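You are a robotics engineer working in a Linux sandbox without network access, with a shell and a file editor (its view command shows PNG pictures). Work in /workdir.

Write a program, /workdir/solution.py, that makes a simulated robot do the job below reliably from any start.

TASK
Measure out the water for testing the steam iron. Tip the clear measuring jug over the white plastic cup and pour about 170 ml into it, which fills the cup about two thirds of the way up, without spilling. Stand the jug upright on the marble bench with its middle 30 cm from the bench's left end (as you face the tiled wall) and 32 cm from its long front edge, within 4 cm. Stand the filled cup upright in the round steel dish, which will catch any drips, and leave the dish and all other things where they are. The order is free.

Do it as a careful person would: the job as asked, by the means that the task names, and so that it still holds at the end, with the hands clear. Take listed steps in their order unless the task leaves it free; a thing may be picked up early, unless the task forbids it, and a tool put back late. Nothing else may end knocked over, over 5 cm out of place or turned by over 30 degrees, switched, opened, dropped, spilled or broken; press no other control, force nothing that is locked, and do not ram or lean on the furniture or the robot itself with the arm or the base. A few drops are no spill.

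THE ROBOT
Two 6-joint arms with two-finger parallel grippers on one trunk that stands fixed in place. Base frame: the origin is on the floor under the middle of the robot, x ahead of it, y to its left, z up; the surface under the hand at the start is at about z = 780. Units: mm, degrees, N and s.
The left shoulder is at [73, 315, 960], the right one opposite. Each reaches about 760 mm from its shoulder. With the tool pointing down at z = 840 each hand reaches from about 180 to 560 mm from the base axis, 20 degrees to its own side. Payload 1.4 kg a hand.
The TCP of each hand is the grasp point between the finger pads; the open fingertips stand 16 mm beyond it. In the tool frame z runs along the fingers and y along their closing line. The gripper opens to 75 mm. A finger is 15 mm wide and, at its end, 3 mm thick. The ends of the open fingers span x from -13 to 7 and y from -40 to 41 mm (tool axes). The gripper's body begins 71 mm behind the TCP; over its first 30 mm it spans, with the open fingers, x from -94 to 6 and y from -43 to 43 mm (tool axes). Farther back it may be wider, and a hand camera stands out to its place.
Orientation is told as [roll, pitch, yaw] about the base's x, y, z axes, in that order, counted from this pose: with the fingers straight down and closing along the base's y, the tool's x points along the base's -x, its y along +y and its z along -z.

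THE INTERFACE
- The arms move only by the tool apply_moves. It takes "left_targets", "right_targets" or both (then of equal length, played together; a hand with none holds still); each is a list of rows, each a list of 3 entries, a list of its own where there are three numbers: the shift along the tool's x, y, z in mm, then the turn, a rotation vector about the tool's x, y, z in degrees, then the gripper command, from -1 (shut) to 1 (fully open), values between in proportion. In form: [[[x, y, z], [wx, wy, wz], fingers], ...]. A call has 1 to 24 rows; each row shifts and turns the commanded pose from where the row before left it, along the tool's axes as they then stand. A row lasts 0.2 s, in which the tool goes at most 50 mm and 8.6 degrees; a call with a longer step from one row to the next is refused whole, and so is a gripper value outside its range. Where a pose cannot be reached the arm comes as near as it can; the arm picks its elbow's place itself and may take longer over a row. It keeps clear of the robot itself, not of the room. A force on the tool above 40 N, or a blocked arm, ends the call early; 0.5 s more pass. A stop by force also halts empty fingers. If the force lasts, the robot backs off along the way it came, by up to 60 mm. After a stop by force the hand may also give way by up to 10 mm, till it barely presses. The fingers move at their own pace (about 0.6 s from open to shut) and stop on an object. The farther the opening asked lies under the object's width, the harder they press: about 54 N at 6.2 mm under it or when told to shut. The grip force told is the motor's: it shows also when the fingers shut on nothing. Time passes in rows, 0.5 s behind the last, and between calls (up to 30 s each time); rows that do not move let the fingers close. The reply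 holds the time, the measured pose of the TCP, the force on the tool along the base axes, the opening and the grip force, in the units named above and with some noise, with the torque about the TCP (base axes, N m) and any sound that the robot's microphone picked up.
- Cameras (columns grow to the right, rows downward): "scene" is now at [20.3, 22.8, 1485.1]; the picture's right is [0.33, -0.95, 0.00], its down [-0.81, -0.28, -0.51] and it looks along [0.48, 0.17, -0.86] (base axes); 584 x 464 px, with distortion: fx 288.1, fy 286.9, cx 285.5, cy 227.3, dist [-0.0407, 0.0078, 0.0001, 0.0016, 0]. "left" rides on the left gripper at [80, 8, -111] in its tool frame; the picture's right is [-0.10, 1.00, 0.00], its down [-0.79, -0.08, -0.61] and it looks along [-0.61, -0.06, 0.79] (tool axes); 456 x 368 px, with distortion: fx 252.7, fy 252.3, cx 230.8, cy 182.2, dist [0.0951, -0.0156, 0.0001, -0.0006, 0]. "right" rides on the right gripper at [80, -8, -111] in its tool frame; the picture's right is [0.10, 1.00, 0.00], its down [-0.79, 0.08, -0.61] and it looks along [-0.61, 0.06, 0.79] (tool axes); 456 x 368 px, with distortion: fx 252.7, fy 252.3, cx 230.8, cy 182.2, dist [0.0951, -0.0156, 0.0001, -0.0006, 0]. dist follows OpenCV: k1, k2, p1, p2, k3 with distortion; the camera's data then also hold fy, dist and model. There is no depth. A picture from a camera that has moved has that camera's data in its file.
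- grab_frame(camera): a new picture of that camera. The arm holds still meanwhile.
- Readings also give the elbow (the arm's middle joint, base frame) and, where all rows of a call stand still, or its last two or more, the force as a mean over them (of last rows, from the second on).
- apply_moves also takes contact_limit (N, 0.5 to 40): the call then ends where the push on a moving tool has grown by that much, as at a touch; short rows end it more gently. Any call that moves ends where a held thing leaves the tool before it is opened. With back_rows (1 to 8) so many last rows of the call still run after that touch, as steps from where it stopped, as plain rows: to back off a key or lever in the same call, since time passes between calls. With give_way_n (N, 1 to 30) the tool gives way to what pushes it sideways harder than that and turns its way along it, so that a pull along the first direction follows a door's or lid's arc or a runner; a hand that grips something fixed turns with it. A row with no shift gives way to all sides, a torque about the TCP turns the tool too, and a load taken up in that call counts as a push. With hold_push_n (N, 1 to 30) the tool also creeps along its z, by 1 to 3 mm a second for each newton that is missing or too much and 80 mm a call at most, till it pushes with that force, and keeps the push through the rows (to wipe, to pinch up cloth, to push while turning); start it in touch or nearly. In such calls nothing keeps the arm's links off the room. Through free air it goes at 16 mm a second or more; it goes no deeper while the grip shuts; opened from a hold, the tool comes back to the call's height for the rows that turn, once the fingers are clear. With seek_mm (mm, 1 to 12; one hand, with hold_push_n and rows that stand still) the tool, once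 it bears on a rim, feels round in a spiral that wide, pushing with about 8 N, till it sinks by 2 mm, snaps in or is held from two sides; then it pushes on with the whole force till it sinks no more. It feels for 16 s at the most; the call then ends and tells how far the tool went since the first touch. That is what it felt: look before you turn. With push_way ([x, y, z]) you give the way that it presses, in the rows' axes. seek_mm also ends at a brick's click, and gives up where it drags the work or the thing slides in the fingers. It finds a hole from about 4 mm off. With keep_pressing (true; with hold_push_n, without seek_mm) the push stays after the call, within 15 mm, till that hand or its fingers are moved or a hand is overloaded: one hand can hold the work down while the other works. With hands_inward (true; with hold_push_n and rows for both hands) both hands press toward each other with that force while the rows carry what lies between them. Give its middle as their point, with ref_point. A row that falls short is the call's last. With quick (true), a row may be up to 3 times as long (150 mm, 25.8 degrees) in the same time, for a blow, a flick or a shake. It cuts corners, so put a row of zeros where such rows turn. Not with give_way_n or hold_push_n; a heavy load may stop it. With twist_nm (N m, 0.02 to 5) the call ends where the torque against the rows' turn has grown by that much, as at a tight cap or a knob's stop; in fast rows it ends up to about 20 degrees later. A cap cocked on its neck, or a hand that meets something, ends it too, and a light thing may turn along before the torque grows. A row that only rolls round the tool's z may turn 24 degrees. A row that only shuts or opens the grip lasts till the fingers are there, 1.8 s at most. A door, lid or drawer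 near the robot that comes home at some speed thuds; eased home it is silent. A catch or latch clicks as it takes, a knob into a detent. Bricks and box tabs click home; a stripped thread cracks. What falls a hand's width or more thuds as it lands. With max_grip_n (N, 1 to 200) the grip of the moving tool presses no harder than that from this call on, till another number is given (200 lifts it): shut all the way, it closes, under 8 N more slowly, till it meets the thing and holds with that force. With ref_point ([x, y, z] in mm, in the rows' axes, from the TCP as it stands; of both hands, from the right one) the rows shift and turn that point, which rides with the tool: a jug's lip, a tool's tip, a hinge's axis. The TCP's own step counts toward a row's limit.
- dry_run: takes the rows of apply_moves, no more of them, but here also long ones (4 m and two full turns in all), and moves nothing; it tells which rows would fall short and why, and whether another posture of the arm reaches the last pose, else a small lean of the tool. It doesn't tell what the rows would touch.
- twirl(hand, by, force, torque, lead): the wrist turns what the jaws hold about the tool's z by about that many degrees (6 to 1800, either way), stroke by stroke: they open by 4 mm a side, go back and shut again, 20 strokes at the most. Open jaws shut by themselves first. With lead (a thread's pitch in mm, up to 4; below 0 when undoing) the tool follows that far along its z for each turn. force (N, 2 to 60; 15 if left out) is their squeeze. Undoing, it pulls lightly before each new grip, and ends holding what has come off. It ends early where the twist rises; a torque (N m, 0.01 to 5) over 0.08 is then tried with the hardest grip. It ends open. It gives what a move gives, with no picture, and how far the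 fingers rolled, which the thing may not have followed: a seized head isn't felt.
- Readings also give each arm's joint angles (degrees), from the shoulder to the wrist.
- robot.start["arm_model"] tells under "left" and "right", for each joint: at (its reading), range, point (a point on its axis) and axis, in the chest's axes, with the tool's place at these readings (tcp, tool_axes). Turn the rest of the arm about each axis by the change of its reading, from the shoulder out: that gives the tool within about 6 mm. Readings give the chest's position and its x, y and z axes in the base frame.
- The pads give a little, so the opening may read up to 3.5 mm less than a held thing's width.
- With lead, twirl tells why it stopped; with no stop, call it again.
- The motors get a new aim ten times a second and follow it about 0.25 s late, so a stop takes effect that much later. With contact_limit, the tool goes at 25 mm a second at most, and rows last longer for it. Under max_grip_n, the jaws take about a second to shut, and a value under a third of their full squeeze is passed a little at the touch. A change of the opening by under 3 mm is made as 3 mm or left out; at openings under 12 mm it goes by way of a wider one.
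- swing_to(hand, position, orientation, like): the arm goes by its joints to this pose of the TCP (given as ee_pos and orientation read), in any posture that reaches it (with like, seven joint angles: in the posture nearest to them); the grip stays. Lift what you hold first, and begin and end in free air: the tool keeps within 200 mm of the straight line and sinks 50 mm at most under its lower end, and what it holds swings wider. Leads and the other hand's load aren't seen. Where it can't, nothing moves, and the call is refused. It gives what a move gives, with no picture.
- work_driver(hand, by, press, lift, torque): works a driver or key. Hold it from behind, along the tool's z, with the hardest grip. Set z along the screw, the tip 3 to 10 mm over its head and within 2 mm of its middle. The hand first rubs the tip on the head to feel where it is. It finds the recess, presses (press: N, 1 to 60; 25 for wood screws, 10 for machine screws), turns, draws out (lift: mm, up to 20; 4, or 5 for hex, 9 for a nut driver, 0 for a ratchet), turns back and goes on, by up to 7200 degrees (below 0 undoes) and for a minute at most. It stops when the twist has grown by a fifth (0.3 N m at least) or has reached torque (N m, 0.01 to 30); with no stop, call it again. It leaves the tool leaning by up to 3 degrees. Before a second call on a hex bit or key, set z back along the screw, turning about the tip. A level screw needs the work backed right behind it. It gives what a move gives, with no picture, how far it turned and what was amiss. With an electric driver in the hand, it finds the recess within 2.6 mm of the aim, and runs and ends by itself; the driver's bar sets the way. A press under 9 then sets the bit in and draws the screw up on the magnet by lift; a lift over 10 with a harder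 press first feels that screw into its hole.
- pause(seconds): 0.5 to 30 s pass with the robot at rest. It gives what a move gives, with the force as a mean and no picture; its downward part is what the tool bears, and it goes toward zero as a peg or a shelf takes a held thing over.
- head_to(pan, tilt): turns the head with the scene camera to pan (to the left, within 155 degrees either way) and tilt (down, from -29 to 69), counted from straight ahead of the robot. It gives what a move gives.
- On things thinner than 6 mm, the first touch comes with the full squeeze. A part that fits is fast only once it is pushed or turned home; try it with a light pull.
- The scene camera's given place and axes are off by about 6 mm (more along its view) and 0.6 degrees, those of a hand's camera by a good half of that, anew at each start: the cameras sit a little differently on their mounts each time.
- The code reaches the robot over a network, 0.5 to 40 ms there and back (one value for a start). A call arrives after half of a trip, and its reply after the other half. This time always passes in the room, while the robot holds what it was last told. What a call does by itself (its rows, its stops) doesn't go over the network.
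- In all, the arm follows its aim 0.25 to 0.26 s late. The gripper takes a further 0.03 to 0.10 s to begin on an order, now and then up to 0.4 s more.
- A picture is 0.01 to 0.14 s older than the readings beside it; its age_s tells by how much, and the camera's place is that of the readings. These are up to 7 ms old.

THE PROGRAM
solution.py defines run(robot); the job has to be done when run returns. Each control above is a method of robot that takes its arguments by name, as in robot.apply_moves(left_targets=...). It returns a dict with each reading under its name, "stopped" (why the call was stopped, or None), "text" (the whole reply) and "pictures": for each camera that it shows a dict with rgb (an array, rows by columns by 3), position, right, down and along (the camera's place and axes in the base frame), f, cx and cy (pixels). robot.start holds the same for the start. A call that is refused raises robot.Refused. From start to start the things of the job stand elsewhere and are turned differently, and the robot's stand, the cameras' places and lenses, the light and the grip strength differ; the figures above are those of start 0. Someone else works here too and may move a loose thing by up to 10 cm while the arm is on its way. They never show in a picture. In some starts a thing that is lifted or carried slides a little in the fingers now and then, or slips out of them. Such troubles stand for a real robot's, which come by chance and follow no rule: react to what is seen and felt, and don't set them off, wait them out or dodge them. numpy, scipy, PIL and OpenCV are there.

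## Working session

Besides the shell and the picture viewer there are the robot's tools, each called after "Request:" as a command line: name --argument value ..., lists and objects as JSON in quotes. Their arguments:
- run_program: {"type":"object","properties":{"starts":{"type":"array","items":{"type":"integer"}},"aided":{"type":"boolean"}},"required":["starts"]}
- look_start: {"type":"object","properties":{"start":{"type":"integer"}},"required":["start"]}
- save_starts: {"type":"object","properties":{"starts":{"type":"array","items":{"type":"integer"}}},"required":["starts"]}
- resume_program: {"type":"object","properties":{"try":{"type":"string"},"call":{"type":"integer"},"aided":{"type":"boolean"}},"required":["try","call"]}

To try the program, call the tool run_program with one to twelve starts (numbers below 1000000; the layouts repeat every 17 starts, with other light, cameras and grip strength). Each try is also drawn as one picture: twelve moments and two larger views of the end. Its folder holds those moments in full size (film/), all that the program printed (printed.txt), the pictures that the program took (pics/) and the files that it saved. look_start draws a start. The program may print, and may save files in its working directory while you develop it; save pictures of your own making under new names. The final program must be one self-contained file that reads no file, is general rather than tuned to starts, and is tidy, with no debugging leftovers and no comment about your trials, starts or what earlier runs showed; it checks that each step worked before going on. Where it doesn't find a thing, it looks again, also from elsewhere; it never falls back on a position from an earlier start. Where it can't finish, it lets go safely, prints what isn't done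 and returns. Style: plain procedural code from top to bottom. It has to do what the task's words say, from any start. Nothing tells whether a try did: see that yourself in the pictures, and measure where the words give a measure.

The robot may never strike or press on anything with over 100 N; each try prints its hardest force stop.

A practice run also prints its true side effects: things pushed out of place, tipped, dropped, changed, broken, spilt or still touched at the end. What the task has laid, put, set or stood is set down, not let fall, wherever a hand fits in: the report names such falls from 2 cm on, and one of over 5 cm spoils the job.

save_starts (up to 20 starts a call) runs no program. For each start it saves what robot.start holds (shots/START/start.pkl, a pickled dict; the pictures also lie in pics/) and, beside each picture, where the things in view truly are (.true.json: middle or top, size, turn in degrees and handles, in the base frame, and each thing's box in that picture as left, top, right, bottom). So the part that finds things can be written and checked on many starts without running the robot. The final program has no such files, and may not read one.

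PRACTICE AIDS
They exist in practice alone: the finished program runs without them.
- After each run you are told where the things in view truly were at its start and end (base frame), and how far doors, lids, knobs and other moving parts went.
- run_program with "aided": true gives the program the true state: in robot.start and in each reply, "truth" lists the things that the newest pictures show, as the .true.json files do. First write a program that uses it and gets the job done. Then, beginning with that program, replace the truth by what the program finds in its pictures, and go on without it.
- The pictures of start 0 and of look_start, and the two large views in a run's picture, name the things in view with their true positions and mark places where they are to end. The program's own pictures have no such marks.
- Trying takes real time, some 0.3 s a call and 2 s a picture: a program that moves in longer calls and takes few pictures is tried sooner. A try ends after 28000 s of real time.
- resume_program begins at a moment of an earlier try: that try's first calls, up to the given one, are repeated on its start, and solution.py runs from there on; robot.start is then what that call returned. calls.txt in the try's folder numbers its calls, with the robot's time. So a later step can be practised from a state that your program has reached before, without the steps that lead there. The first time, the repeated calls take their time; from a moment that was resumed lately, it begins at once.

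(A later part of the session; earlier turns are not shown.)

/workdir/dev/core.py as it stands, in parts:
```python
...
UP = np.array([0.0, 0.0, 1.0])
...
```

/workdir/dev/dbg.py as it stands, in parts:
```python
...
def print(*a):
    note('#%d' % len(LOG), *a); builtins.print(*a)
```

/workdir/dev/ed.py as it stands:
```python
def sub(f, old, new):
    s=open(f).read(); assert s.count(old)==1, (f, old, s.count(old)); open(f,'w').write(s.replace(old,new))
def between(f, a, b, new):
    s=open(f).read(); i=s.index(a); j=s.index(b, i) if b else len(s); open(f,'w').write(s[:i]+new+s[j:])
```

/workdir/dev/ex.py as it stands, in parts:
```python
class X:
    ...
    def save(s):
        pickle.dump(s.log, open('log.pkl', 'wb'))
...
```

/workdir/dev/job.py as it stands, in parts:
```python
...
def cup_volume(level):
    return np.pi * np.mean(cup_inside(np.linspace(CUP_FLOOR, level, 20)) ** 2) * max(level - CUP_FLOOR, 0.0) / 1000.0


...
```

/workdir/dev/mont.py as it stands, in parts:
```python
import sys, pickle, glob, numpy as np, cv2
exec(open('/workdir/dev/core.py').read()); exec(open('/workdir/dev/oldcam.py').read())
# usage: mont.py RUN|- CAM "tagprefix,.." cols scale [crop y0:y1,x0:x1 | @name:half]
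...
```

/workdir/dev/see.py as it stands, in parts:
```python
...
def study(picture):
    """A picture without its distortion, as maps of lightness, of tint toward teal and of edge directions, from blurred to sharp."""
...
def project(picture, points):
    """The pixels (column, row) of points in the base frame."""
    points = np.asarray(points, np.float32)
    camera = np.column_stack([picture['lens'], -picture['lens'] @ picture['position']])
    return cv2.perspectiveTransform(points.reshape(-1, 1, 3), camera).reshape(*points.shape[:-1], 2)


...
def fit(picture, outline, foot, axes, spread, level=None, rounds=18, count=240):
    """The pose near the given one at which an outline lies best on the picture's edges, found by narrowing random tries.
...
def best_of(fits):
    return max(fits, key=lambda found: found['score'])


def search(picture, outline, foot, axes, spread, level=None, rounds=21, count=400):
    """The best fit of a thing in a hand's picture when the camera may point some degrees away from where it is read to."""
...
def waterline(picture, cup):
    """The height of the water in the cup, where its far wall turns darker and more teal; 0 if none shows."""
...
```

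Request:
run_program --starts '[100,101,102,103,104,105,106,107,108,109,110,111]'

```text
start 100: the program ran to its end; ended at 350 s after 221 calls; force stops 0; side effects: none; picture: runs/067_start100/film.png
truly, at the start (base frame, mm): measuring jug middle [428.0, 267.0, 852.0], turned 118.0 degrees; plastic cup middle [473.0, -24.0, 830.0], turned 48.0 degrees; marble bench top top [710.0, 160.0, 780.0], turned -90.0 degrees; screw dish top [430.0, -216.0, 794.0], turned -20.0 degrees; steel parts dish middle [430.0, -216.0, 801.0], turned -20.0 degrees; iron heel cover middle [842.0, -393.0, 813.0], turned -112.0 degrees
truly, at the end (base frame, mm): measuring jug middle [598.0, 247.0, 852.0], turned 88.0 degrees; plastic cup middle [429.0, -217.0, 844.0], turned 50.0 degrees; marble bench top top [710.0, 160.0, 780.0], turned -90.0 degrees
truly, parts that move: large fibre router front antenna turns from 4 (shut) to 95 (open) degrees: 4.4 at the start, 4.4 to 4.4 on the way, 4.4 at the end; bit case lid turns from 0 (shut) to 165 (open) degrees: -0 at the start, -0 to -0 on the way, -0 at the end
A step did not work: the jug has slid in the fingers

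start 101: the program ran to its end; ended at 301 s after 189 calls; force stops 0; side effects: none; picture: runs/067_start101/film.png
truly, at the start (base frame, mm): measuring jug middle [600.0, 232.0, 852.0], turned -157.0 degrees; plastic cup middle [582.0, 80.0, 830.0], turned 141.0 degrees; marble bench top top [760.0, 160.0, 780.0], turned -90.0 degrees; screw dish top [465.0, -233.0, 794.0], turned -99.0 degrees; steel parts dish middle [465.0, -233.0, 801.0], turned -99.0 degrees
truly, at the end (base frame, mm): measuring jug middle [666.0, 236.0, 852.0], turned -102.0 degrees; plastic cup middle [470.0, -238.0, 844.0], turned 141.0 degrees; marble bench top top [760.0, 160.0, 780.0], turned -90.0 degrees; screw dish top [465.0, -233.0, 794.0], turned -99.0 degrees
truly, parts that move: large fibre router front antenna turns from 4 (shut) to 95 (open) degrees: 4.4 at the start, 4.4 to 4.4 on the way, 4.4 at the end; bit case lid turns from 0 (shut) to 165 (open) degrees: -0 at the start, -0 to -0 on the way, -0 at the end
A step did not work: the jug has slid in the fingers

start 102: the program ran to its end; ended at 199 s after 144 calls; force stops 0; side effects: none; picture: runs/067_start102/film.png
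truly, at the start (base frame, mm): measuring jug middle [513.0, 380.0, 852.0], turned -144.0 degrees; plastic cup middle [418.0, 80.0, 830.0], turned -14.0 degrees; marble bench top top [760.0, 160.0, 780.0], turned -90.0 degrees; screw dish top [484.0, -141.0, 794.0], turned 176.0 degrees; steel parts dish middle [484.0, -141.0, 801.0], turned 176.0 degrees
truly, at the end (base frame, mm): measuring jug middle [666.0, 249.0, 852.0], turned -103.0 degrees; plastic cup middle [486.0, -143.0, 844.0], turned -41.0 degrees; marble bench top top [760.0, 160.0, 780.0], turned -90.0 degrees; screw dish top [484.0, -141.0, 794.0], turned 176.0 degrees
truly, parts that move: large fibre router front antenna turns from 4 (shut) to 95 (open) degrees: 4.4 at the start, 4.4 to 4.4 on the way, 4.4 at the end

start 103: the program ran to its end; ended at 199 s after 145 calls; force stops 0; side effects: none; picture: runs/067_start103/film.png
truly, at the start (base frame, mm): measuring jug middle [568.0, 210.0, 852.0], turned -138.0 degrees; plastic cup middle [414.0, 42.0, 830.0], turned 167.0 degrees; marble bench top top [810.0, 110.0, 780.0], turned -90.0 degrees; screw dish top [514.0, -225.0, 794.0], turned -90.0 degrees; steel parts dish middle [514.0, -225.0, 801.0], turned -90.0 degrees
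truly, at the end (base frame, mm): measuring jug middle [707.0, 195.0, 852.0], turned -106.0 degrees; plastic cup middle [513.0, -221.0, 844.0], turned 134.0 degrees; marble bench top top [810.0, 110.0, 780.0], turned -90.0 degrees
truly, parts that move: large fibre router front antenna turns from 4 (shut) to 95 (open) degrees: 4.4 at the start, 4.4 to 4.4 on the way, 4.4 at the end

start 104: the program ran to its end; ended at 182 s after 136 calls; force stops 0; side effects: none; picture: runs/067_start104/film.png
truly, at the start (base frame, mm): measuring jug middle [471.0, 197.0, 852.0], turned 102.0 degrees; plastic cup middle [566.0, -99.0, 830.0], turned 93.0 degrees; marble bench top top [778.0, 226.0, 780.0], turned -45.0 degrees; screw dish top [762.0, -167.0, 794.0], turned -18.0 degrees; steel parts dish middle [762.0, -167.0, 801.0], turned -18.0 degrees
truly, at the end (base frame, mm): measuring jug middle [645.0, 223.0, 852.0], turned 86.0 degrees; plastic cup middle [763.0, -166.0, 844.0], turned 85.0 degrees; marble bench top top [778.0, 226.0, 780.0], turned -45.0 degrees; screw dish top [762.0, -167.0, 794.0], turned -18.0 degrees
truly, parts that move: large fibre router front antenna turns from 4 (shut) to 95 (open) degrees: 4.4 at the start, 4.4 to 4.4 on the way, 4.4 at the end

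start 105: the program ran to its end; ended at 191 s after 140 calls; force stops 0; side effects: none; picture: runs/067_start105/film.png
truly, at the start (base frame, mm): measuring jug middle [465.0, 337.0, 852.0], turned -130.0 degrees; plastic cup middle [479.0, 64.0, 830.0], turned 81.0 degrees; marble bench top top [710.0, 160.0, 780.0], turned -90.0 degrees; screw dish top [439.0, -106.0, 794.0], turned 5.0 degrees; steel parts dish middle [439.0, -106.0, 801.0], turned 5.0 degrees
truly, at the end (base frame, mm): measuring jug middle [615.0, 248.0, 852.0], turned -107.0 degrees; plastic cup middle [443.0, -108.0, 844.0], turned 92.0 degrees; marble bench top top [710.0, 160.0, 780.0], turned -90.0 degrees
truly, parts that move: large fibre router front antenna turns from 4 (shut) to 95 (open) degrees: 4.4 at the start, 4.4 to 4.4 on the way, 4.4 at the end

start 106: the program ran to its end; ended at 194 s after 141 calls; force stops 0; side effects: none; picture: runs/067_start106/film.png
truly, at the start (base frame, mm): measuring jug middle [542.0, 297.0, 852.0], turned -71.0 degrees; plastic cup middle [526.0, 62.0, 830.0], turned -68.0 degrees; marble bench top top [710.0, 160.0, 780.0], turned -90.0 degrees; screw dish top [412.0, -232.0, 794.0], turned -121.0 degrees; steel parts dish middle [412.0, -232.0, 801.0], turned -121.0 degrees; iron heel cover middle [842.0, -393.0, 813.0], turned -112.0 degrees
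truly, at the end (base frame, mm): measuring jug middle [597.0, 245.0, 852.0], turned -115.0 degrees; plastic cup middle [416.0, -233.0, 844.0], turned -63.0 degrees; marble bench top top [710.0, 160.0, 780.0], turned -90.0 degrees; screw dish top [412.0, -232.0, 794.0], turned -121.0 degrees
truly, parts that move: large fibre router front antenna turns from 4 (shut) to 95 (open) degrees: 4.4 at the start, 4.4 to 4.4 on the way, 4.4 at the end; bit case lid turns from 0 (shut) to 165 (open) degrees: -0 at the start, -0 to -0 on the way, -0 at the end

start 107: the program ran to its end; ended at 190 s after 136 calls; force stops 0; side effects: none; picture: runs/067_start107/film.png
truly, at the start (base frame, mm): measuring jug middle [535.0, 290.0, 852.0], turned -82.0 degrees; plastic cup middle [482.0, 39.0, 830.0], turned 11.0 degrees; marble bench top top [710.0, 110.0, 780.0], turned -90.0 degrees; screw dish top [393.0, -173.0, 794.0], turned -89.0 degrees; steel parts dish middle [393.0, -173.0, 801.0], turned -89.0 degrees
truly, at the end (base frame, mm): measuring jug middle [602.0, 195.0, 852.0], turned -131.0 degrees; plastic cup middle [387.0, -166.0, 844.0], turned 38.0 degrees; marble bench top top [710.0, 110.0, 780.0], turned -90.0 degrees
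truly, parts that move: large fibre router front antenna turns from 4 (shut) to 95 (open) degrees: 4.4 at the start, 4.4 to 4.4 on the way, 4.4 at the end

start 108: the program ran to its end; ended at 184 s after 137 calls; force stops 0; side effects: none; picture: runs/067_start108/film.png
truly, at the start (base frame, mm): measuring jug middle [473.0, 254.0, 852.0], turned 49.0 degrees; plastic cup middle [383.0, -127.0, 830.0], turned -160.0 degrees; marble bench top top [710.0, 10.0, 780.0], turned -90.0 degrees; screw dish top [412.0, -332.0, 794.0], turned -83.0 degrees; steel parts dish middle [412.0, -332.0, 801.0], turned -83.0 degrees
truly, at the end (base frame, mm): measuring jug middle [606.0, 106.0, 852.0], turned 75.0 degrees; plastic cup middle [412.0, -329.0, 844.0], turned 118.0 degrees; marble bench top top [710.0, 10.0, 780.0], turned -90.0 degrees; steel parts dish middle [412.0, -332.0, 801.0], turned -83.0 degrees
truly, parts that move: large fibre router front antenna turns from 4 (shut) to 95 (open) degrees: 4.4 at the start, 4.4 to 4.4 on the way, 4.4 at the end; bit case lid turns from 0 (shut) to 165 (open) degrees: -0 at the start, -0 to -0 on the way, -0 at the end

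start 109: the program ran to its end; ended at 193 s after 141 calls; force stops 0; side effects: none; picture: runs/067_start109/film.png
truly, at the start (base frame, mm): measuring jug middle [514.0, 200.0, 852.0], turned -80.0 degrees; plastic cup middle [469.0, 2.0, 830.0], turned 72.0 degrees; marble bench top top [710.0, 110.0, 780.0], turned -90.0 degrees; screw dish top [442.0, -240.0, 794.0], turned 147.0 degrees; steel parts dish middle [442.0, -240.0, 801.0], turned 147.0 degrees
truly, at the end (base frame, mm): measuring jug middle [601.0, 192.0, 852.0], turned -108.0 degrees; plastic cup middle [448.0, -241.0, 844.0], turned 75.0 degrees; marble bench top top [710.0, 110.0, 780.0], turned -90.0 degrees; screw dish top [442.0, -240.0, 794.0], turned 147.0 degrees
truly, parts that move: large fibre router front antenna turns from 4 (shut) to 95 (open) degrees: 4.4 at the start, 4.4 to 4.4 on the way, 4.4 at the end; bit case lid turns from 0 (shut) to 165 (open) degrees: -0 at the start, -0 to -0 on the way, -0 at the end

start 110: the program ran to its end; ended at 178 s after 132 calls; force stops 0; side effects: none; picture: runs/067_start110/film.png
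truly, at the start (base frame, mm): measuring jug middle [527.0, 253.0, 852.0], turned 99.0 degrees; plastic cup middle [451.0, -69.0, 830.0], turned -98.0 degrees; marble bench top top [810.0, 10.0, 780.0], turned -90.0 degrees; screw dish top [444.0, -238.0, 794.0], turned -10.0 degrees; steel parts dish middle [444.0, -238.0, 801.0], turned -10.0 degrees
truly, at the end (base frame, mm): measuring jug middle [697.0, 108.0, 852.0], turned 74.0 degrees; plastic cup middle [441.0, -239.0, 844.0], turned -146.0 degrees; marble bench top top [810.0, 10.0, 780.0], turned -90.0 degrees
truly, parts that move: large fibre router front antenna turns from 4 (shut) to 95 (open) degrees: 4.4 at the start, 4.4 to 4.4 on the way, 4.4 at the end

start 111: the program ran to its end; ended at 190 s after 138 calls; force stops 0; side effects: none; picture: runs/067_start111/film.png
truly, at the start (base frame, mm): measuring jug middle [574.0, 79.0, 852.0], turned 118.0 degrees; plastic cup middle [578.0, -133.0, 830.0], turned -106.0 degrees; marble bench top top [778.0, 226.0, 780.0], turned -45.0 degrees; screw dish top [744.0, -231.0, 794.0], turned -96.0 degrees; steel parts dish middle [744.0, -231.0, 801.0], turned -96.0 degrees
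truly, at the end (base frame, mm): measuring jug middle [661.0, 208.0, 852.0], turned 86.0 degrees; plastic cup middle [741.0, -226.0, 844.0], turned -120.0 degrees; marble bench top top [778.0, 226.0, 780.0], turned -45.0 degrees; screw dish top [744.0, -231.0, 794.0], turned -96.0 degrees
truly, parts that move: large fibre router front antenna turns from 4 (shut) to 95 (open) degrees: 4.4 at the start, 4.4 to 4.4 on the way, 4.4 at the end
```

```bash
cd /workdir; cp solution.py dev/old/final_067.py; cat runs/067_start102/pics/000_right.json | head -c 600; echo; ls runs/067_start102/pics | grep right.png | tr '\n' ' '; echo; head -3 runs/067_start102/calls.txt | cut -c1-200; grep -n -i "grab" runs/067_start102/calls.txt | tail -12 | cut -c1-120; ls runs/067_start102 runs/067_start102/film
```

```text
{"position": [316.9, -306.1, 996.0], "right": [-0.1064, 0.9943, -0.0063], "down": [0.7854, 0.088, 0.6127], "along": [0.6098, 0.0603, -0.7903], "f": 252.7, "cx": 230.8, "cy": 182.2, "fy": 252.3, "dist": [0.0951, -0.0156, 0.0001, -0.0006, 0], "model": "radial", "age_s": 0.028}
000_right.png 031_right.png 054_right.png 057_right.png 059_right.png 061_right.png 063_right.png 065_right.png 068_right.png 070_right.png 072_right.png 074_right.png 076_right.png 079_right.png 081_right.png 083_right.png 085_right.png 087_right.png 089_right.png 092_right.png 094_right.png 098_right.png 140_right.png 142_right.png 144_right.png 
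1 5.5 s apply_moves
2 6.6 s apply_moves
3 12.0 s apply_moves
78:78 100.2 s grab_frame
80:80 101.2 s grab_frame
84:84 104.6 s grab_frame
87:87 114.7 s grab_frame
116:116 148.2 s grab_frame
120:120 160.1 s grab_frame
122:122 162.4 s grab_frame
124:124 164.2 s grab_frame
128:128 169.9 s grab_frame
130:130 172.2 s grab_frame
133:133 177.4 s grab_frame
144:144 198.8 s grab_frame
runs/067_start102:
calls.txt
film
film.png
pics
printed.txt
solution.py

runs/067_start102/film:
00_0s.png
01_14s.png
02_38s.png
03_58s.png
04_76s.png
05_94s.png
06_110s.png
07_128s.png
08_148s.png
09_170s.png
10_189s.png
11_199s.png
```

```bash
cd /workdir/dev; cat > lv.py <<'E'
# lv.py RUNNO : water left in the cup after the pour, from the last watching picture of each try; writes /tmp/lv.png
import sys, glob, json, itertools
sys.path.insert(0, '/workdir/dev/old')
from final_067 import *
from PIL import Image
tiles = []
for d in sorted(glob.glob('/workdir/runs/%s_*' % sys.argv[1]), key=lambda s: int(s.split('start')[1])):
    files = sorted(glob.glob(d + '/pics/*_right.json'))
    metas = [json.load(open(f)) for f in files]
    groups, cur = [], [0]
    for k in range(1, len(files)):
        if np.linalg.norm(np.subtract(metas[k]['position'], metas[k - 1]['position'])) < 3: cur.append(k)
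        else: groups.append(cur); cur = [k]
    groups.append(cur)
    k = [g for g in groups if len(g) > 3][-1][-1]
    m = dict(metas[k], rgb=np.array(Image.open(files[k][:-5] + '.png').convert('RGB')))
    p = study(m)
    best = None
    pos = np.array(m['position'])
    cands = []
    for u, v in itertools.product((-0.3, 0, 0.15, 0.3), (-0.45, -0.3)):
        ray = np.array(m['along']) + u * np.array(m['right']) + v * np.array(m['down'])
        cands.append(pos + ray * (880 - pos[2]) / ray[2] - 100 * UP)
    best = best_of([search(p, near_cup_outline, c, np.eye(3), [13, 13, 10, 3, 3, 0, 0], None, 15, 200) for c in cands])
    best = best_of([best] + [fit(p, near_cup_outline, best['foot'], best['axes'], [4, 4, 4, 1.5, 1.5, 0, 0], None, 21, 400) for _ in range(2)])
    h = waterline(p, best)
    print(d.split('/')[-1], 'pic', files[k][-14:-5], 'fit %.2f level %.1f mm vol %.0f ml' % (best['score'], h, cup_volume(h)))
    K = np.array([[m['f'], 0, m['cx']], [0, m['fy'], m['cy']], [0, 0, 1.0]])
    im = cv2.undistort(m['rgb'], K, np.array(m['dist'], float))
    u = project(p, best['foot'] + 70 * UP)
    t = cv2.resize(cv2.getRectSubPix(im, (150, 150), (float(u[0]), float(u[1]))), None, fx=2, fy=2, interpolation=cv2.INTER_CUBIC)[::-1, ::-1].copy()
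    cv2.putText(t, '%s %.0f' % (d.split('start')[1], cup_volume(h)), (4, 18), 0, 0.6, (255, 0, 0), 2)
    tiles.append(t)
while len(tiles) % 4: tiles.append(0 * tiles[0])
Image.fromarray(np.vstack([np.hstack(tiles[i:i + 4]) for i in range(0, len(tiles), 4)])).save('/tmp/lv.png')
E
python lv.py 067
```

```text
067_start100 pic 191_right fit 0.64 level 64.5 mm vol 164 ml
067_start101 pic 154_right fit 0.64 level 0.0 mm vol 0 ml
067_start102 pic 098_right fit 0.68 level 66.5 mm vol 170 ml
067_start103 pic 096_right fit 0.65 level 67.0 mm vol 172 ml
067_start104 pic 095_right fit 0.68 level 68.0 mm vol 175 ml
067_start105 pic 091_right fit 0.70 level 66.5 mm vol 170 ml
067_start106 pic 098_right fit 0.70 level 70.0 mm vol 182 ml
067_start107 pic 094_right fit 0.66 level 69.0 mm vol 179 ml
067_start108 pic 094_right fit 0.69 level 68.5 mm vol 177 ml
067_start109 pic 097_right fit 0.73 level 66.5 mm vol 170 ml
067_start110 pic 092_right fit 0.59 level 67.0 mm vol 172 ml
067_start111 pic 092_right fit 0.65 level 66.0 mm vol 169 ml
```

View /tmp/lv.png

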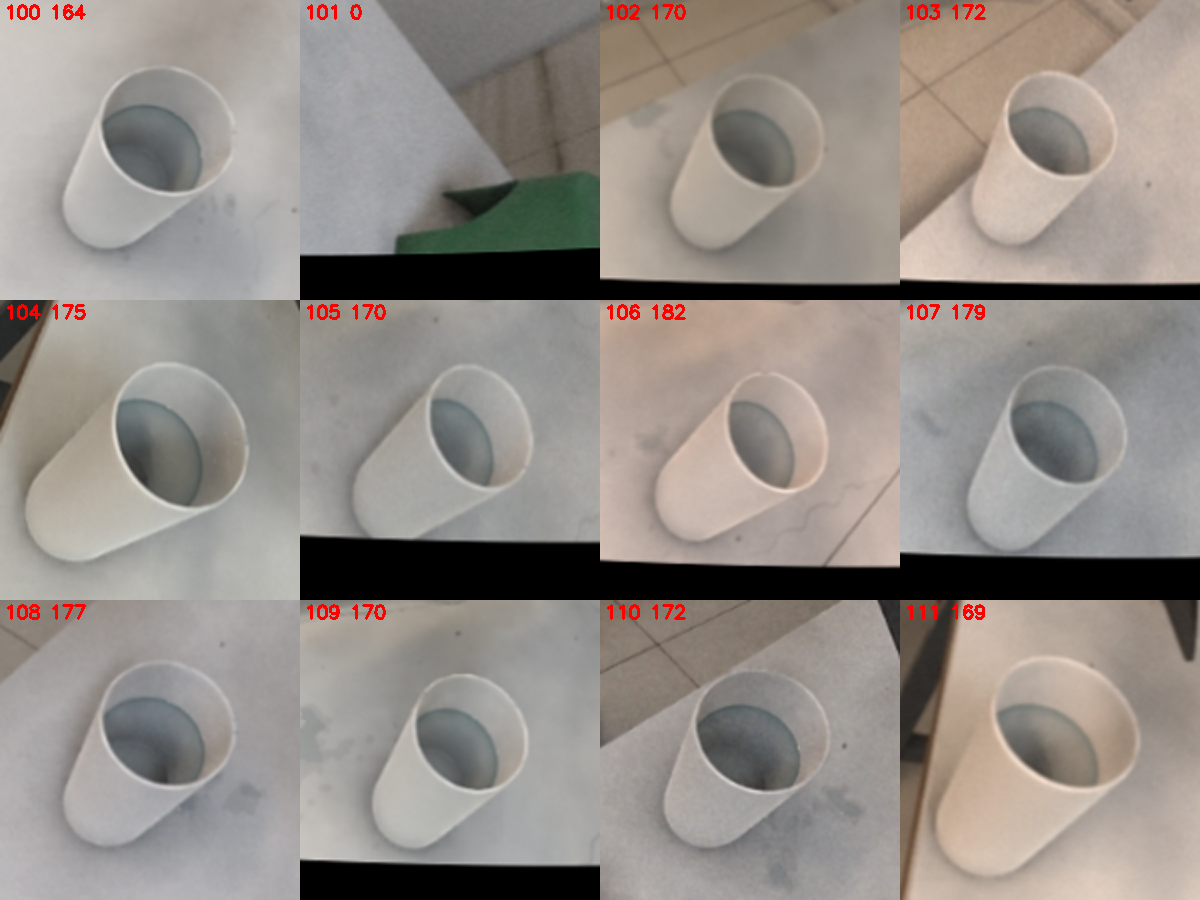

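```bash
cd /workdir; python - <<'E'
import glob, json, numpy as np, cv2
from PIL import Image
fs = sorted(glob.glob('runs/067_start101/pics/*_right.json'))
for f in fs: print(f[-14:-11], json.load(open(f))['position'], end=' | ')
ims=[]
for f in fs[-11:]+fs[1:2]:
    im=np.array(Image.open(f[:-5]+'.png').convert('RGB'))[::-1,::-1].copy(); im=cv2.resize(im,(342,276)); cv2.putText(im,f[-14:-11],(4,18),0,0.6,(255,0,0),2); ims.append(im)
Image.fromarray(np.vstack([np.hstack(ims[i:i+4]) for i in range(0,12,4)])).save('/tmp/m.png')
E
cat runs/067_start101/printed.txt
```

```text
000 [315.6, -306.3, 995.9] | 029 [618.0, -200.5, 1119.8] | 091 [618.3, -199.5, 1119.8] | 112 [618.5, -199.2, 1120.0] | 114 [618.6, -199.1, 1120.1] | 116 [618.6, -199.1, 1120.1] | 118 [618.6, -199.1, 1120.1] | 120 [618.6, -199.1, 1120.1] | 122 [618.6, -199.0, 1120.1] | 125 [618.6, -199.0, 1120.1] | 127 [618.6, -199.0, 1120.1] | 129 [618.7, -199.0, 1120.1] | 131 [618.7, -199.0, 1120.1] | 133 [618.7, -199.0, 1120.1] | 135 [618.7, -199.0, 1120.0] | 137 [619.0, -198.8, 1120.0] | 139 [619.0, -198.8, 1120.0] | 141 [619.0, -198.8, 1120.0] | 143 [619.0, -198.8, 1120.0] | 146 [619.0, -198.8, 1120.0] | 148 [619.1, -198.7, 1120.0] | 150 [619.1, -198.7, 1120.0] | 154 [619.1, -198.7, 1120.0] | 189 [437.9, -87.2, 806.7] | 192 [471.1, -65.5, 811.8] | 194 [492.0, -57.2, 820.0] | A step did not work: the jug has slid in the fingers
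```

View /tmp/m.png

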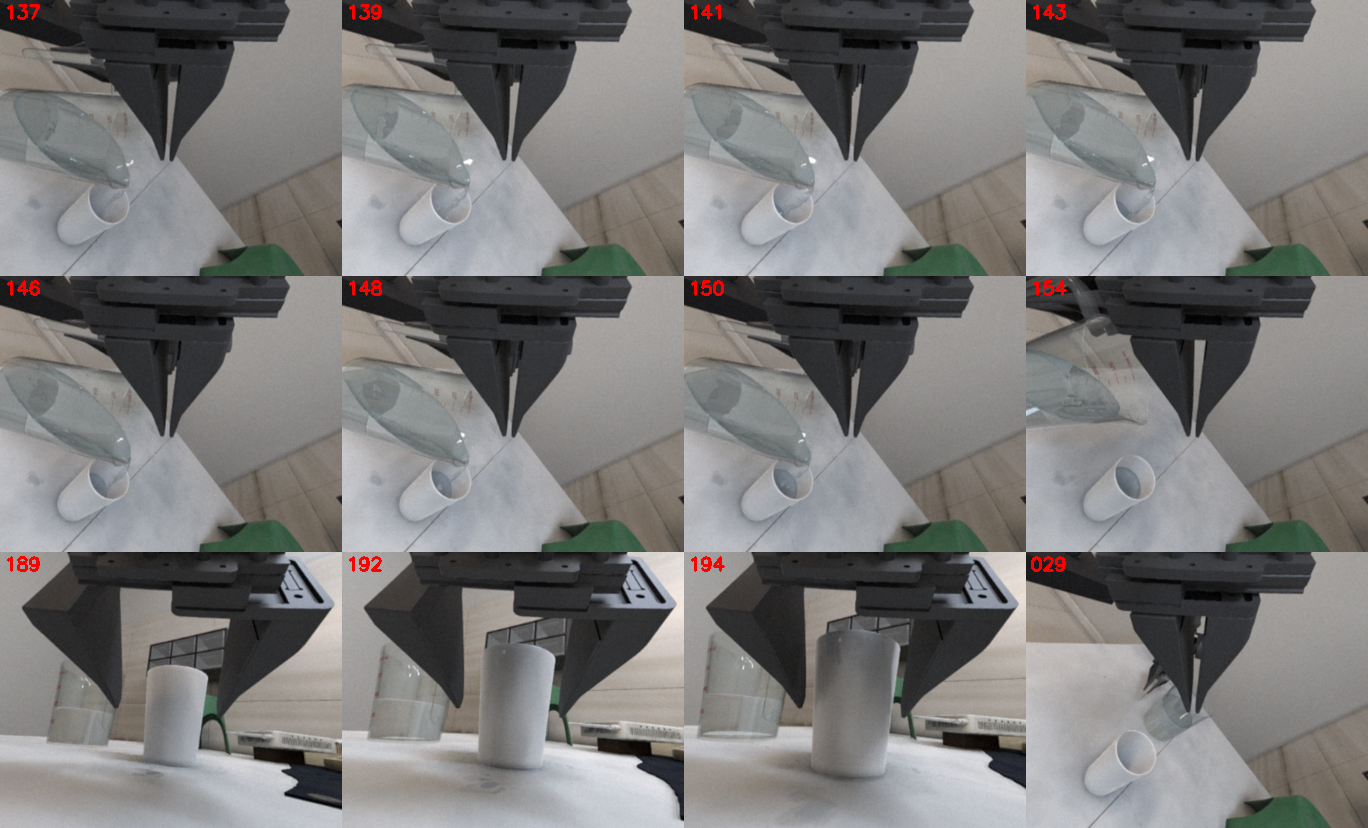

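```bash
cd /workdir/dev; ls ../shots | tr '\n' ' '; python - <<'E'
from ed import *
between('lv.py', "    cands = []\n", "    best = best_of([search(", """    truth = json.load(open('/workdir/shots/%d/pics/000_scene.true.json' % (int(d.split('start')[1]) % 17)))
    truth = truth if isinstance(truth, list) else truth.get('things', truth)
    cands = [np.array([*t['centre'][:2], 780.0]) for t in truth if t['name'] == 'plastic cup']
""") if False else None
E
ls ../shots/3 ../shots/3/pics; head -c 500 ../shots/3/pics/000_scene.true.json
```

```text
0 1 10 11 12 13 14 15 16 2 3 4 5 6 7 8 9 ../shots/3:
pics
start.pkl

../shots/3/pics:
000_left.json
000_left.png
000_left.true.json
000_right.json
000_right.png
000_right.true.json
000_scene.json
000_scene.png
000_scene.true.json
{"time_s": 0.0, "things": [{"name": "measuring jug", "centre": [465.0, 337.0, 852.0], "size": [173.0, 120.0, 145.0], "yaw": -130.0, "tilt": 0, "foot_top_z": [780.0, 925.0], "handles": [[413.0, 275.0, 860.0]], "box": [234, 209, 276, 274]}, {"name": "plastic cup", "centre": [479.0, 64.0, 830.0], "size": [74.0, 72.0, 100.0], "yaw": 81.0, "tilt": 0, "foot_top_z": [780.0, 880.0], "box": [334, 258, 364, 296]}, {"name": "marble bench top", "top": [710.0, 160.0, 780.0], "size": [340.0, 300.0], "yaw": -9
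```

```bash
cd /workdir/dev; python - <<'E'
s = open('lv.py').read()
a, b = s.index("    cands = []\n"), s.index("    best = best_of([search(")
s = s[:a] + """    truth = json.load(open('/workdir/shots/%d/pics/000_scene.true.json' % (int(d.split('start')[1]) % 17)))['things']
    cands = [np.array([*t['centre'][:2], 780.0]) for t in truth if t['name'] == 'plastic cup'] * 2
    if not cands: print(d, 'no truth'); continue
""" + s[b:]
open('lv.py', 'w').write(s)
E
python lv.py 067
```

```text
067_start100 pic 191_right fit 0.64 level 65.0 mm vol 165 ml
067_start101 pic 154_right fit 0.63 level 66.0 mm vol 169 ml
067_start102 pic 098_right fit 0.68 level 66.5 mm vol 170 ml
067_start103 pic 096_right fit 0.65 level 67.0 mm vol 172 ml
067_start104 pic 095_right fit 0.68 level 68.0 mm vol 175 ml
067_start105 pic 091_right fit 0.70 level 66.5 mm vol 170 ml
067_start106 pic 098_right fit 0.69 level 70.0 mm vol 182 ml
067_start107 pic 094_right fit 0.66 level 69.0 mm vol 179 ml
067_start108 pic 094_right fit 0.68 level 68.5 mm vol 177 ml
067_start109 pic 097_right fit 0.72 level 66.5 mm vol 170 ml
067_start110 pic 092_right fit 0.59 level 67.0 mm vol 172 ml
067_start111 pic 092_right fit 0.66 level 66.0 mm vol 169 ml
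```

View /workdir/runs/067_start100/film.png

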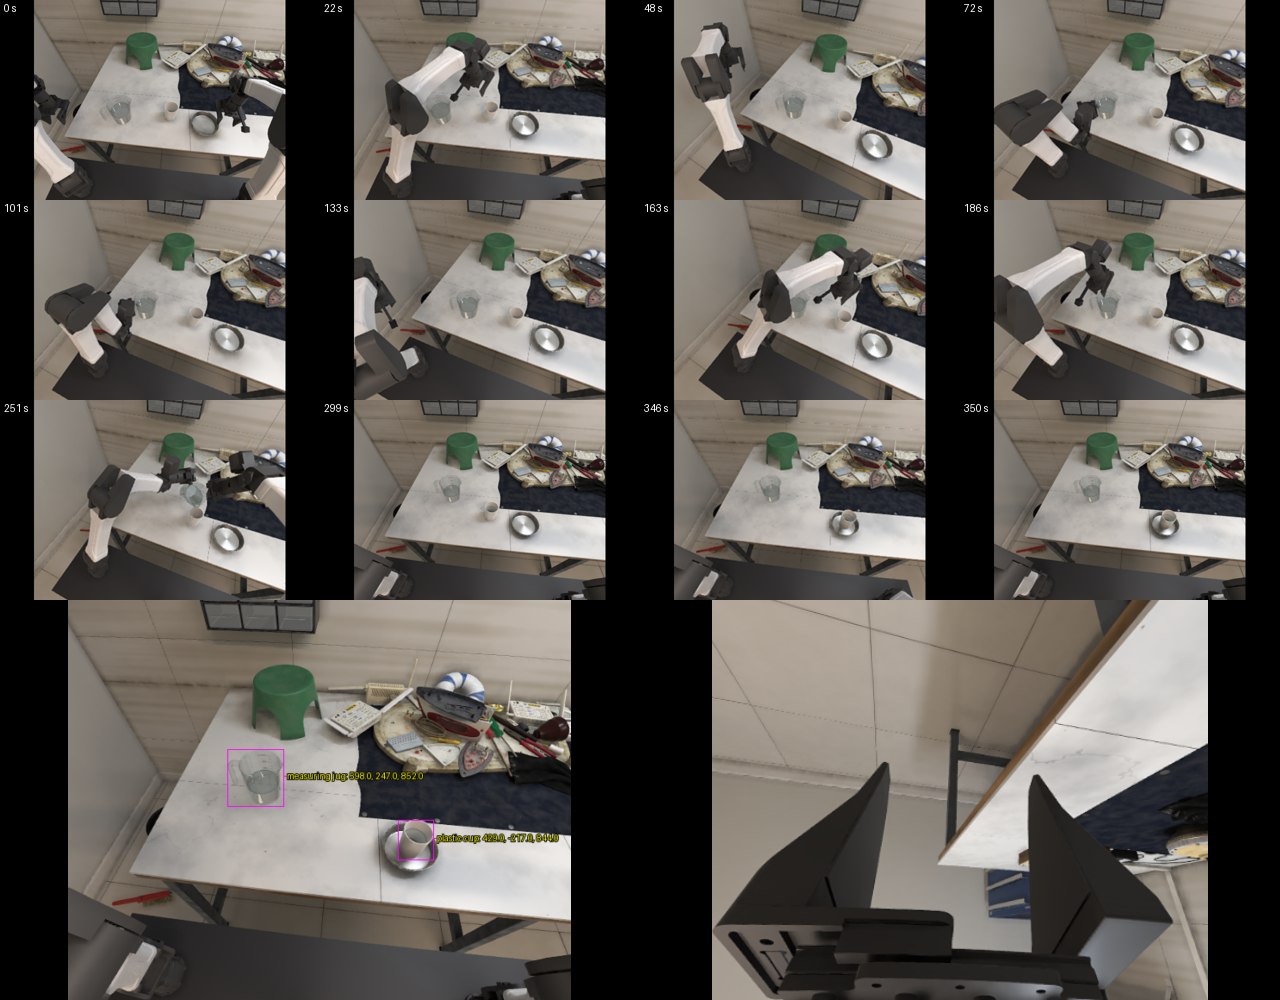

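Request:
run_program --starts '[112,113,114,115,116,117,118,119,120,121,122,123]'

```text
start 112: the program ran to its end; ended at 205 s after 145 calls; force stops 0; side effects: none; picture: runs/068_start112/film.png
truly, at the start (base frame, mm): measuring jug middle [453.0, 272.0, 852.0], turned -94.0 degrees; plastic cup middle [415.0, 98.0, 830.0], turned 126.0 degrees; marble bench top top [660.0, 160.0, 780.0], turned -90.0 degrees; screw dish top [364.0, -211.0, 794.0], turned 2.0 degrees; steel parts dish middle [364.0, -211.0, 801.0], turned 2.0 degrees; iron heel cover middle [792.0, -393.0, 813.0], turned -112.0 degrees; iron soleplate middle [763.0, -485.0, 815.0], turned 147.0 degrees; bit case lid middle [829.0, -250.0, 819.0], turned to -0.0 degrees (shut 0.0, open 165.0); screwdriver bit case middle [826.0, -242.0, 810.0], turned -63.0 degrees
truly, at the end (base frame, mm): measuring jug middle [551.0, 252.0, 852.0], turned -132.0 degrees; plastic cup middle [345.0, -219.0, 844.0], turned 158.0 degrees; marble bench top top [660.0, 160.0, 780.0], turned -90.0 degrees; steel parts dish middle [364.0, -211.0, 801.0], turned 2.0 degrees
truly, parts that move: bit case lid turns from 0 (shut) to 165 (open) degrees: -0 at the start, -0 to -0 on the way, -0 at the end; large fibre router front antenna turns from 4 (shut) to 95 (open) degrees: 4.4 at the start, 4.4 to 4.4 on the way, 4.4 at the end

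start 113: the program ran to its end; ended at 194 s after 138 calls; force stops 0; side effects: none; picture: runs/068_start113/film.png
truly, at the start (base frame, mm): measuring jug middle [422.0, 161.0, 852.0], turned -162.0 degrees; plastic cup middle [415.0, -47.0, 830.0], turned 115.0 degrees; marble bench top top [760.0, 60.0, 780.0], turned -90.0 degrees; screw dish top [509.0, -297.0, 794.0], turned -166.0 degrees; steel parts dish middle [509.0, -297.0, 801.0], turned -166.0 degrees
truly, at the end (base frame, mm): measuring jug middle [656.0, 144.0, 852.0], turned -110.0 degrees; plastic cup middle [514.0, -303.0, 844.0], turned 75.0 degrees; marble bench top top [760.0, 60.0, 780.0], turned -90.0 degrees; screw dish top [509.0, -297.0, 794.0], turned -166.0 degrees
truly, parts that move: large fibre router front antenna turns from 4 (shut) to 95 (open) degrees: 4.4 at the start, 4.4 to 4.4 on the way, 4.4 at the end; bit case lid turns from 0 (shut) to 165 (open) degrees: -0 at the start, -0 to -0 on the way, -0 at the end

start 114: the program ran to its end; ended at 194 s after 147 calls; force stops 0; side effects: none; picture: runs/068_start114/film.png
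truly, at the start (base frame, mm): measuring jug middle [512.0, 399.0, 852.0], turned 133.0 degrees; plastic cup middle [427.0, 83.0, 830.0], turned 139.0 degrees; marble bench top top [760.0, 160.0, 780.0], turned -90.0 degrees; screw dish top [434.0, -165.0, 794.0], turned -87.0 degrees; steel parts dish middle [434.0, -165.0, 801.0], turned -87.0 degrees
truly, at the end (base frame, mm): measuring jug middle [672.0, 250.0, 852.0], turned 98.0 degrees; plastic cup middle [436.0, -162.0, 844.0], turned 143.0 degrees; marble bench top top [760.0, 160.0, 780.0], turned -90.0 degrees
truly, parts that move: large fibre router front antenna turns from 4 (shut) to 95 (open) degrees: 4.4 at the start, 4.4 to 4.4 on the way, 4.4 at the end

start 115: the program ran to its end; ended at 330 s after 212 calls; force stops 0; side effects: none; picture: runs/068_start115/film.png
truly, at the start (base frame, mm): measuring jug middle [127.0, 587.0, 852.0], turned 131.0 degrees; plastic cup middle [277.0, 202.0, 830.0], turned -39.0 degrees; screw dish top [456.0, 149.0, 794.0], turned -81.0 degrees; steel parts dish middle [456.0, 149.0, 801.0], turned -81.0 degrees
truly, at the end (base frame, mm): measuring jug middle [233.0, 599.0, 852.0], turned 105.0 degrees; plastic cup middle [453.0, 146.0, 844.0], turned -77.0 degrees; marble bench top top [389.0, 615.0, 780.0], turned -45.0 degrees
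truly, parts that move: large fibre router front antenna turns from 4 (shut) to 95 (open) degrees: 4.4 at the start, 4.4 to 4.4 on the way, 4.4 at the end; bit case lid turns from 0 (shut) to 165 (open) degrees: -0 at the start, -0 to -0 on the way, -0 at the end
A step did not work: the jug has slid in the fingers

start 116: the program ran to its end; ended at 198 s after 142 calls; force stops 0; side effects: none; picture: runs/068_start116/film.png
truly, at the start (base frame, mm): measuring jug middle [532.0, 253.0, 852.0], turned 37.0 degrees; plastic cup middle [430.0, 71.0, 830.0], turned -112.0 degrees; marble bench top top [760.0, 160.0, 780.0], turned -90.0 degrees; screw dish top [406.0, -160.0, 794.0], turned 63.0 degrees; steel parts dish middle [406.0, -160.0, 801.0], turned 63.0 degrees
truly, at the end (base frame, mm): measuring jug middle [652.0, 246.0, 852.0], turned 91.0 degrees; plastic cup middle [410.0, -158.0, 844.0], turned -110.0 degrees; marble bench top top [760.0, 160.0, 780.0], turned -90.0 degrees
truly, parts that move: large fibre router front antenna turns from 4 (shut) to 95 (open) degrees: 4.4 at the start, 4.4 to 4.4 on the way, 4.4 at the end

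start 117: the program ran to its end; ended at 197 s after 150 calls; force stops 0; side effects: none; picture: runs/068_start117/film.png
truly, at the start (base frame, mm): measuring jug middle [428.0, 267.0, 852.0], turned 118.0 degrees; plastic cup middle [473.0, -24.0, 830.0], turned 48.0 degrees; marble bench top top [710.0, 160.0, 780.0], turned -90.0 degrees; screw dish top [430.0, -216.0, 794.0], turned -20.0 degrees; steel parts dish middle [430.0, -216.0, 801.0], turned -20.0 degrees; iron heel cover middle [842.0, -393.0, 813.0], turned -112.0 degrees
truly, at the end (base frame, mm): measuring jug middle [599.0, 253.0, 852.0], turned 91.0 degrees; plastic cup middle [435.0, -218.0, 844.0], turned 54.0 degrees; marble bench top top [710.0, 160.0, 780.0], turned -90.0 degrees; screw dish top [430.0, -216.0, 794.0], turned -20.0 degrees
truly, parts that move: large fibre router front antenna turns from 4 (shut) to 95 (open) degrees: 4.4 at the start, 4.4 to 4.4 on the way, 4.4 at the end; bit case lid turns from 0 (shut) to 165 (open) degrees: -0 at the start, -0 to -0 on the way, -0 at the end

start 118: the program ran to its end; ended at 198 s after 133 calls; force stops 0; side effects: none; picture: runs/068_start118/film.png
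truly, at the start (base frame, mm): measuring jug middle [600.0, 232.0, 852.0], turned -157.0 degrees; plastic cup middle [582.0, 80.0, 830.0], turned 141.0 degrees; marble bench top top [760.0, 160.0, 780.0], turned -90.0 degrees; screw dish top [465.0, -233.0, 794.0], turned -99.0 degrees; steel parts dish middle [465.0, -233.0, 801.0], turned -99.0 degrees
truly, at the end (base frame, mm): measuring jug middle [648.0, 231.0, 852.0], turned -132.0 degrees; plastic cup middle [468.0, -233.0, 844.0], turned 93.0 degrees; marble bench top top [760.0, 160.0, 780.0], turned -90.0 degrees
truly, parts that move: large fibre router front antenna turns from 4 (shut) to 95 (open) degrees: 4.4 at the start, 4.4 to 4.4 on the way, 4.4 at the end; bit case lid turns from 0 (shut) to 165 (open) degrees: -0 at the start, -0 to -0 on the way, -0 at the end

start 119: the program ran to its end; ended at 324 s after 227 calls; force stops 0; side effects: none; picture: runs/068_start119/film.png
truly, at the start (base frame, mm): measuring jug middle [513.0, 380.0, 852.0], turned -144.0 degrees; plastic cup middle [418.0, 80.0, 830.0], turned -14.0 degrees; marble bench top top [760.0, 160.0, 780.0], turned -90.0 degrees; screw dish top [484.0, -141.0, 794.0], turned 176.0 degrees; steel parts dish middle [484.0, -141.0, 801.0], turned 176.0 degrees
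truly, at the end (base frame, mm): measuring jug middle [652.0, 241.0, 852.0], turned -98.0 degrees; plastic cup middle [491.0, -140.0, 844.0], turned -32.0 degrees; marble bench top top [760.0, 160.0, 780.0], turned -90.0 degrees; screw dish top [484.0, -141.0, 794.0], turned 176.0 degrees
truly, parts that move: large fibre router front antenna turns from 4 (shut) to 95 (open) degrees: 4.4 at the start, 4.4 to 4.4 on the way, 4.4 at the end
A step did not work: the jug is not where it should be beside the cup

start 120: the program ran to its end; ended at 252 s after 171 calls; force stops 0; side effects: none; picture: runs/068_start120/film.png
truly, at the start (base frame, mm): measuring jug middle [568.0, 210.0, 852.0], turned -138.0 degrees; plastic cup middle [414.0, 42.0, 830.0], turned 167.0 degrees; marble bench top top [810.0, 110.0, 780.0], turned -90.0 degrees; screw dish top [514.0, -225.0, 794.0], turned -90.0 degrees; steel parts dish middle [514.0, -225.0, 801.0], turned -90.0 degrees
truly, at the end (base frame, mm): measuring jug middle [711.0, 194.0, 852.0], turned -105.0 degrees; plastic cup middle [509.0, -224.0, 844.0], turned 138.0 degrees; marble bench top top [810.0, 110.0, 780.0], turned -90.0 degrees
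truly, parts that move: large fibre router front antenna turns from 4 (shut) to 95 (open) degrees: 4.4 at the start, 4.4 to 4.4 on the way, 4.4 at the end
A step did not work: the cup has slid in the fingers

start 121: the program ran to its end; ended at 184 s after 133 calls; force stops 0; side effects: none; picture: runs/068_start121/film.png
truly, at the start (base frame, mm): measuring jug middle [471.0, 197.0, 852.0], turned 102.0 degrees; plastic cup middle [566.0, -99.0, 830.0], turned 93.0 degrees; marble bench top top [778.0, 226.0, 780.0], turned -45.0 degrees; screw dish top [762.0, -167.0, 794.0], turned -18.0 degrees; steel parts dish middle [762.0, -167.0, 801.0], turned -18.0 degrees
truly, at the end (base frame, mm): measuring jug middle [640.0, 219.0, 852.0], turned 87.0 degrees; plastic cup middle [759.0, -164.0, 844.0], turned 80.0 degrees; marble bench top top [778.0, 226.0, 780.0], turned -45.0 degrees; screw dish top [762.0, -167.0, 794.0], turned -18.0 degrees
truly, parts that move: large fibre router front antenna turns from 4 (shut) to 95 (open) degrees: 4.4 at the start, 4.4 to 4.4 on the way, 4.4 at the end

start 122: the program ran to its end; ended at 239 s after 167 calls; force stops 0; side effects: none; picture: runs/068_start122/film.png
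truly, at the start (base frame, mm): measuring jug middle [465.0, 337.0, 852.0], turned -130.0 degrees; plastic cup middle [479.0, 64.0, 830.0], turned 81.0 degrees; marble bench top top [710.0, 160.0, 780.0], turned -90.0 degrees; screw dish top [439.0, -106.0, 794.0], turned 5.0 degrees; steel parts dish middle [439.0, -106.0, 801.0], turned 5.0 degrees
truly, at the end (base frame, mm): measuring jug middle [604.0, 242.0, 852.0], turned -109.0 degrees; plastic cup middle [440.0, -108.0, 844.0], turned 69.0 degrees; marble bench top top [710.0, 160.0, 780.0], turned -90.0 degrees
truly, parts that move: large fibre router front antenna turns from 4 (shut) to 95 (open) degrees: 4.4 at the start, 4.4 to 4.4 on the way, 4.4 at the end

start 123: the program ran to its end; ended at 197 s after 140 calls; force stops 0; side effects: none; picture: runs/068_start123/film.png
truly, at the start (base frame, mm): measuring jug middle [542.0, 297.0, 852.0], turned -71.0 degrees; plastic cup middle [526.0, 62.0, 830.0], turned -68.0 degrees; marble bench top top [710.0, 160.0, 780.0], turned -90.0 degrees; screw dish top [412.0, -232.0, 794.0], turned -121.0 degrees; steel parts dish middle [412.0, -232.0, 801.0], turned -121.0 degrees; iron heel cover middle [842.0, -393.0, 813.0], turned -112.0 degrees
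truly, at the end (base frame, mm): measuring jug middle [594.0, 244.0, 852.0], turned -119.0 degrees; plastic cup middle [415.0, -232.0, 844.0], turned -130.0 degrees; marble bench top top [710.0, 160.0, 780.0], turned -90.0 degrees
truly, parts that move: large fibre router front antenna turns from 4 (shut) to 95 (open) degrees: 4.4 at the start, 4.4 to 4.4 on the way, 4.4 at the end; bit case lid turns from 0 (shut) to 165 (open) degrees: -0 at the start, -0 to -0 on the way, -0 at the end
```

```bash
cd /workdir/dev; python lv.py 068
```

```text
068_start112 pic 102_right fit 0.70 level 69.5 mm vol 180 ml
068_start113 pic 090_right fit 0.72 level 66.0 mm vol 169 ml
068_start114 pic 103_right fit 0.71 level 67.0 mm vol 172 ml
068_start115 pic 153_right fit 0.70 level 67.0 mm vol 172 ml
068_start116 pic 095_right fit 0.72 level 66.0 mm vol 169 ml
068_start117 pic 105_right fit 0.60 level 67.0 mm vol 172 ml
068_start118 pic 090_right fit 0.68 level 64.5 mm vol 164 ml
068_start119 pic 185_right fit 0.61 level 67.0 mm vol 172 ml
068_start120 pic 094_right fit 0.67 level 66.5 mm vol 170 ml
068_start121 pic 088_right fit 0.68 level 64.5 mm vol 164 ml
068_start122 pic 097_right fit 0.70 level 69.0 mm vol 179 ml
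068_start123 pic 096_right fit 0.67 level 67.5 mm vol 174 ml
```

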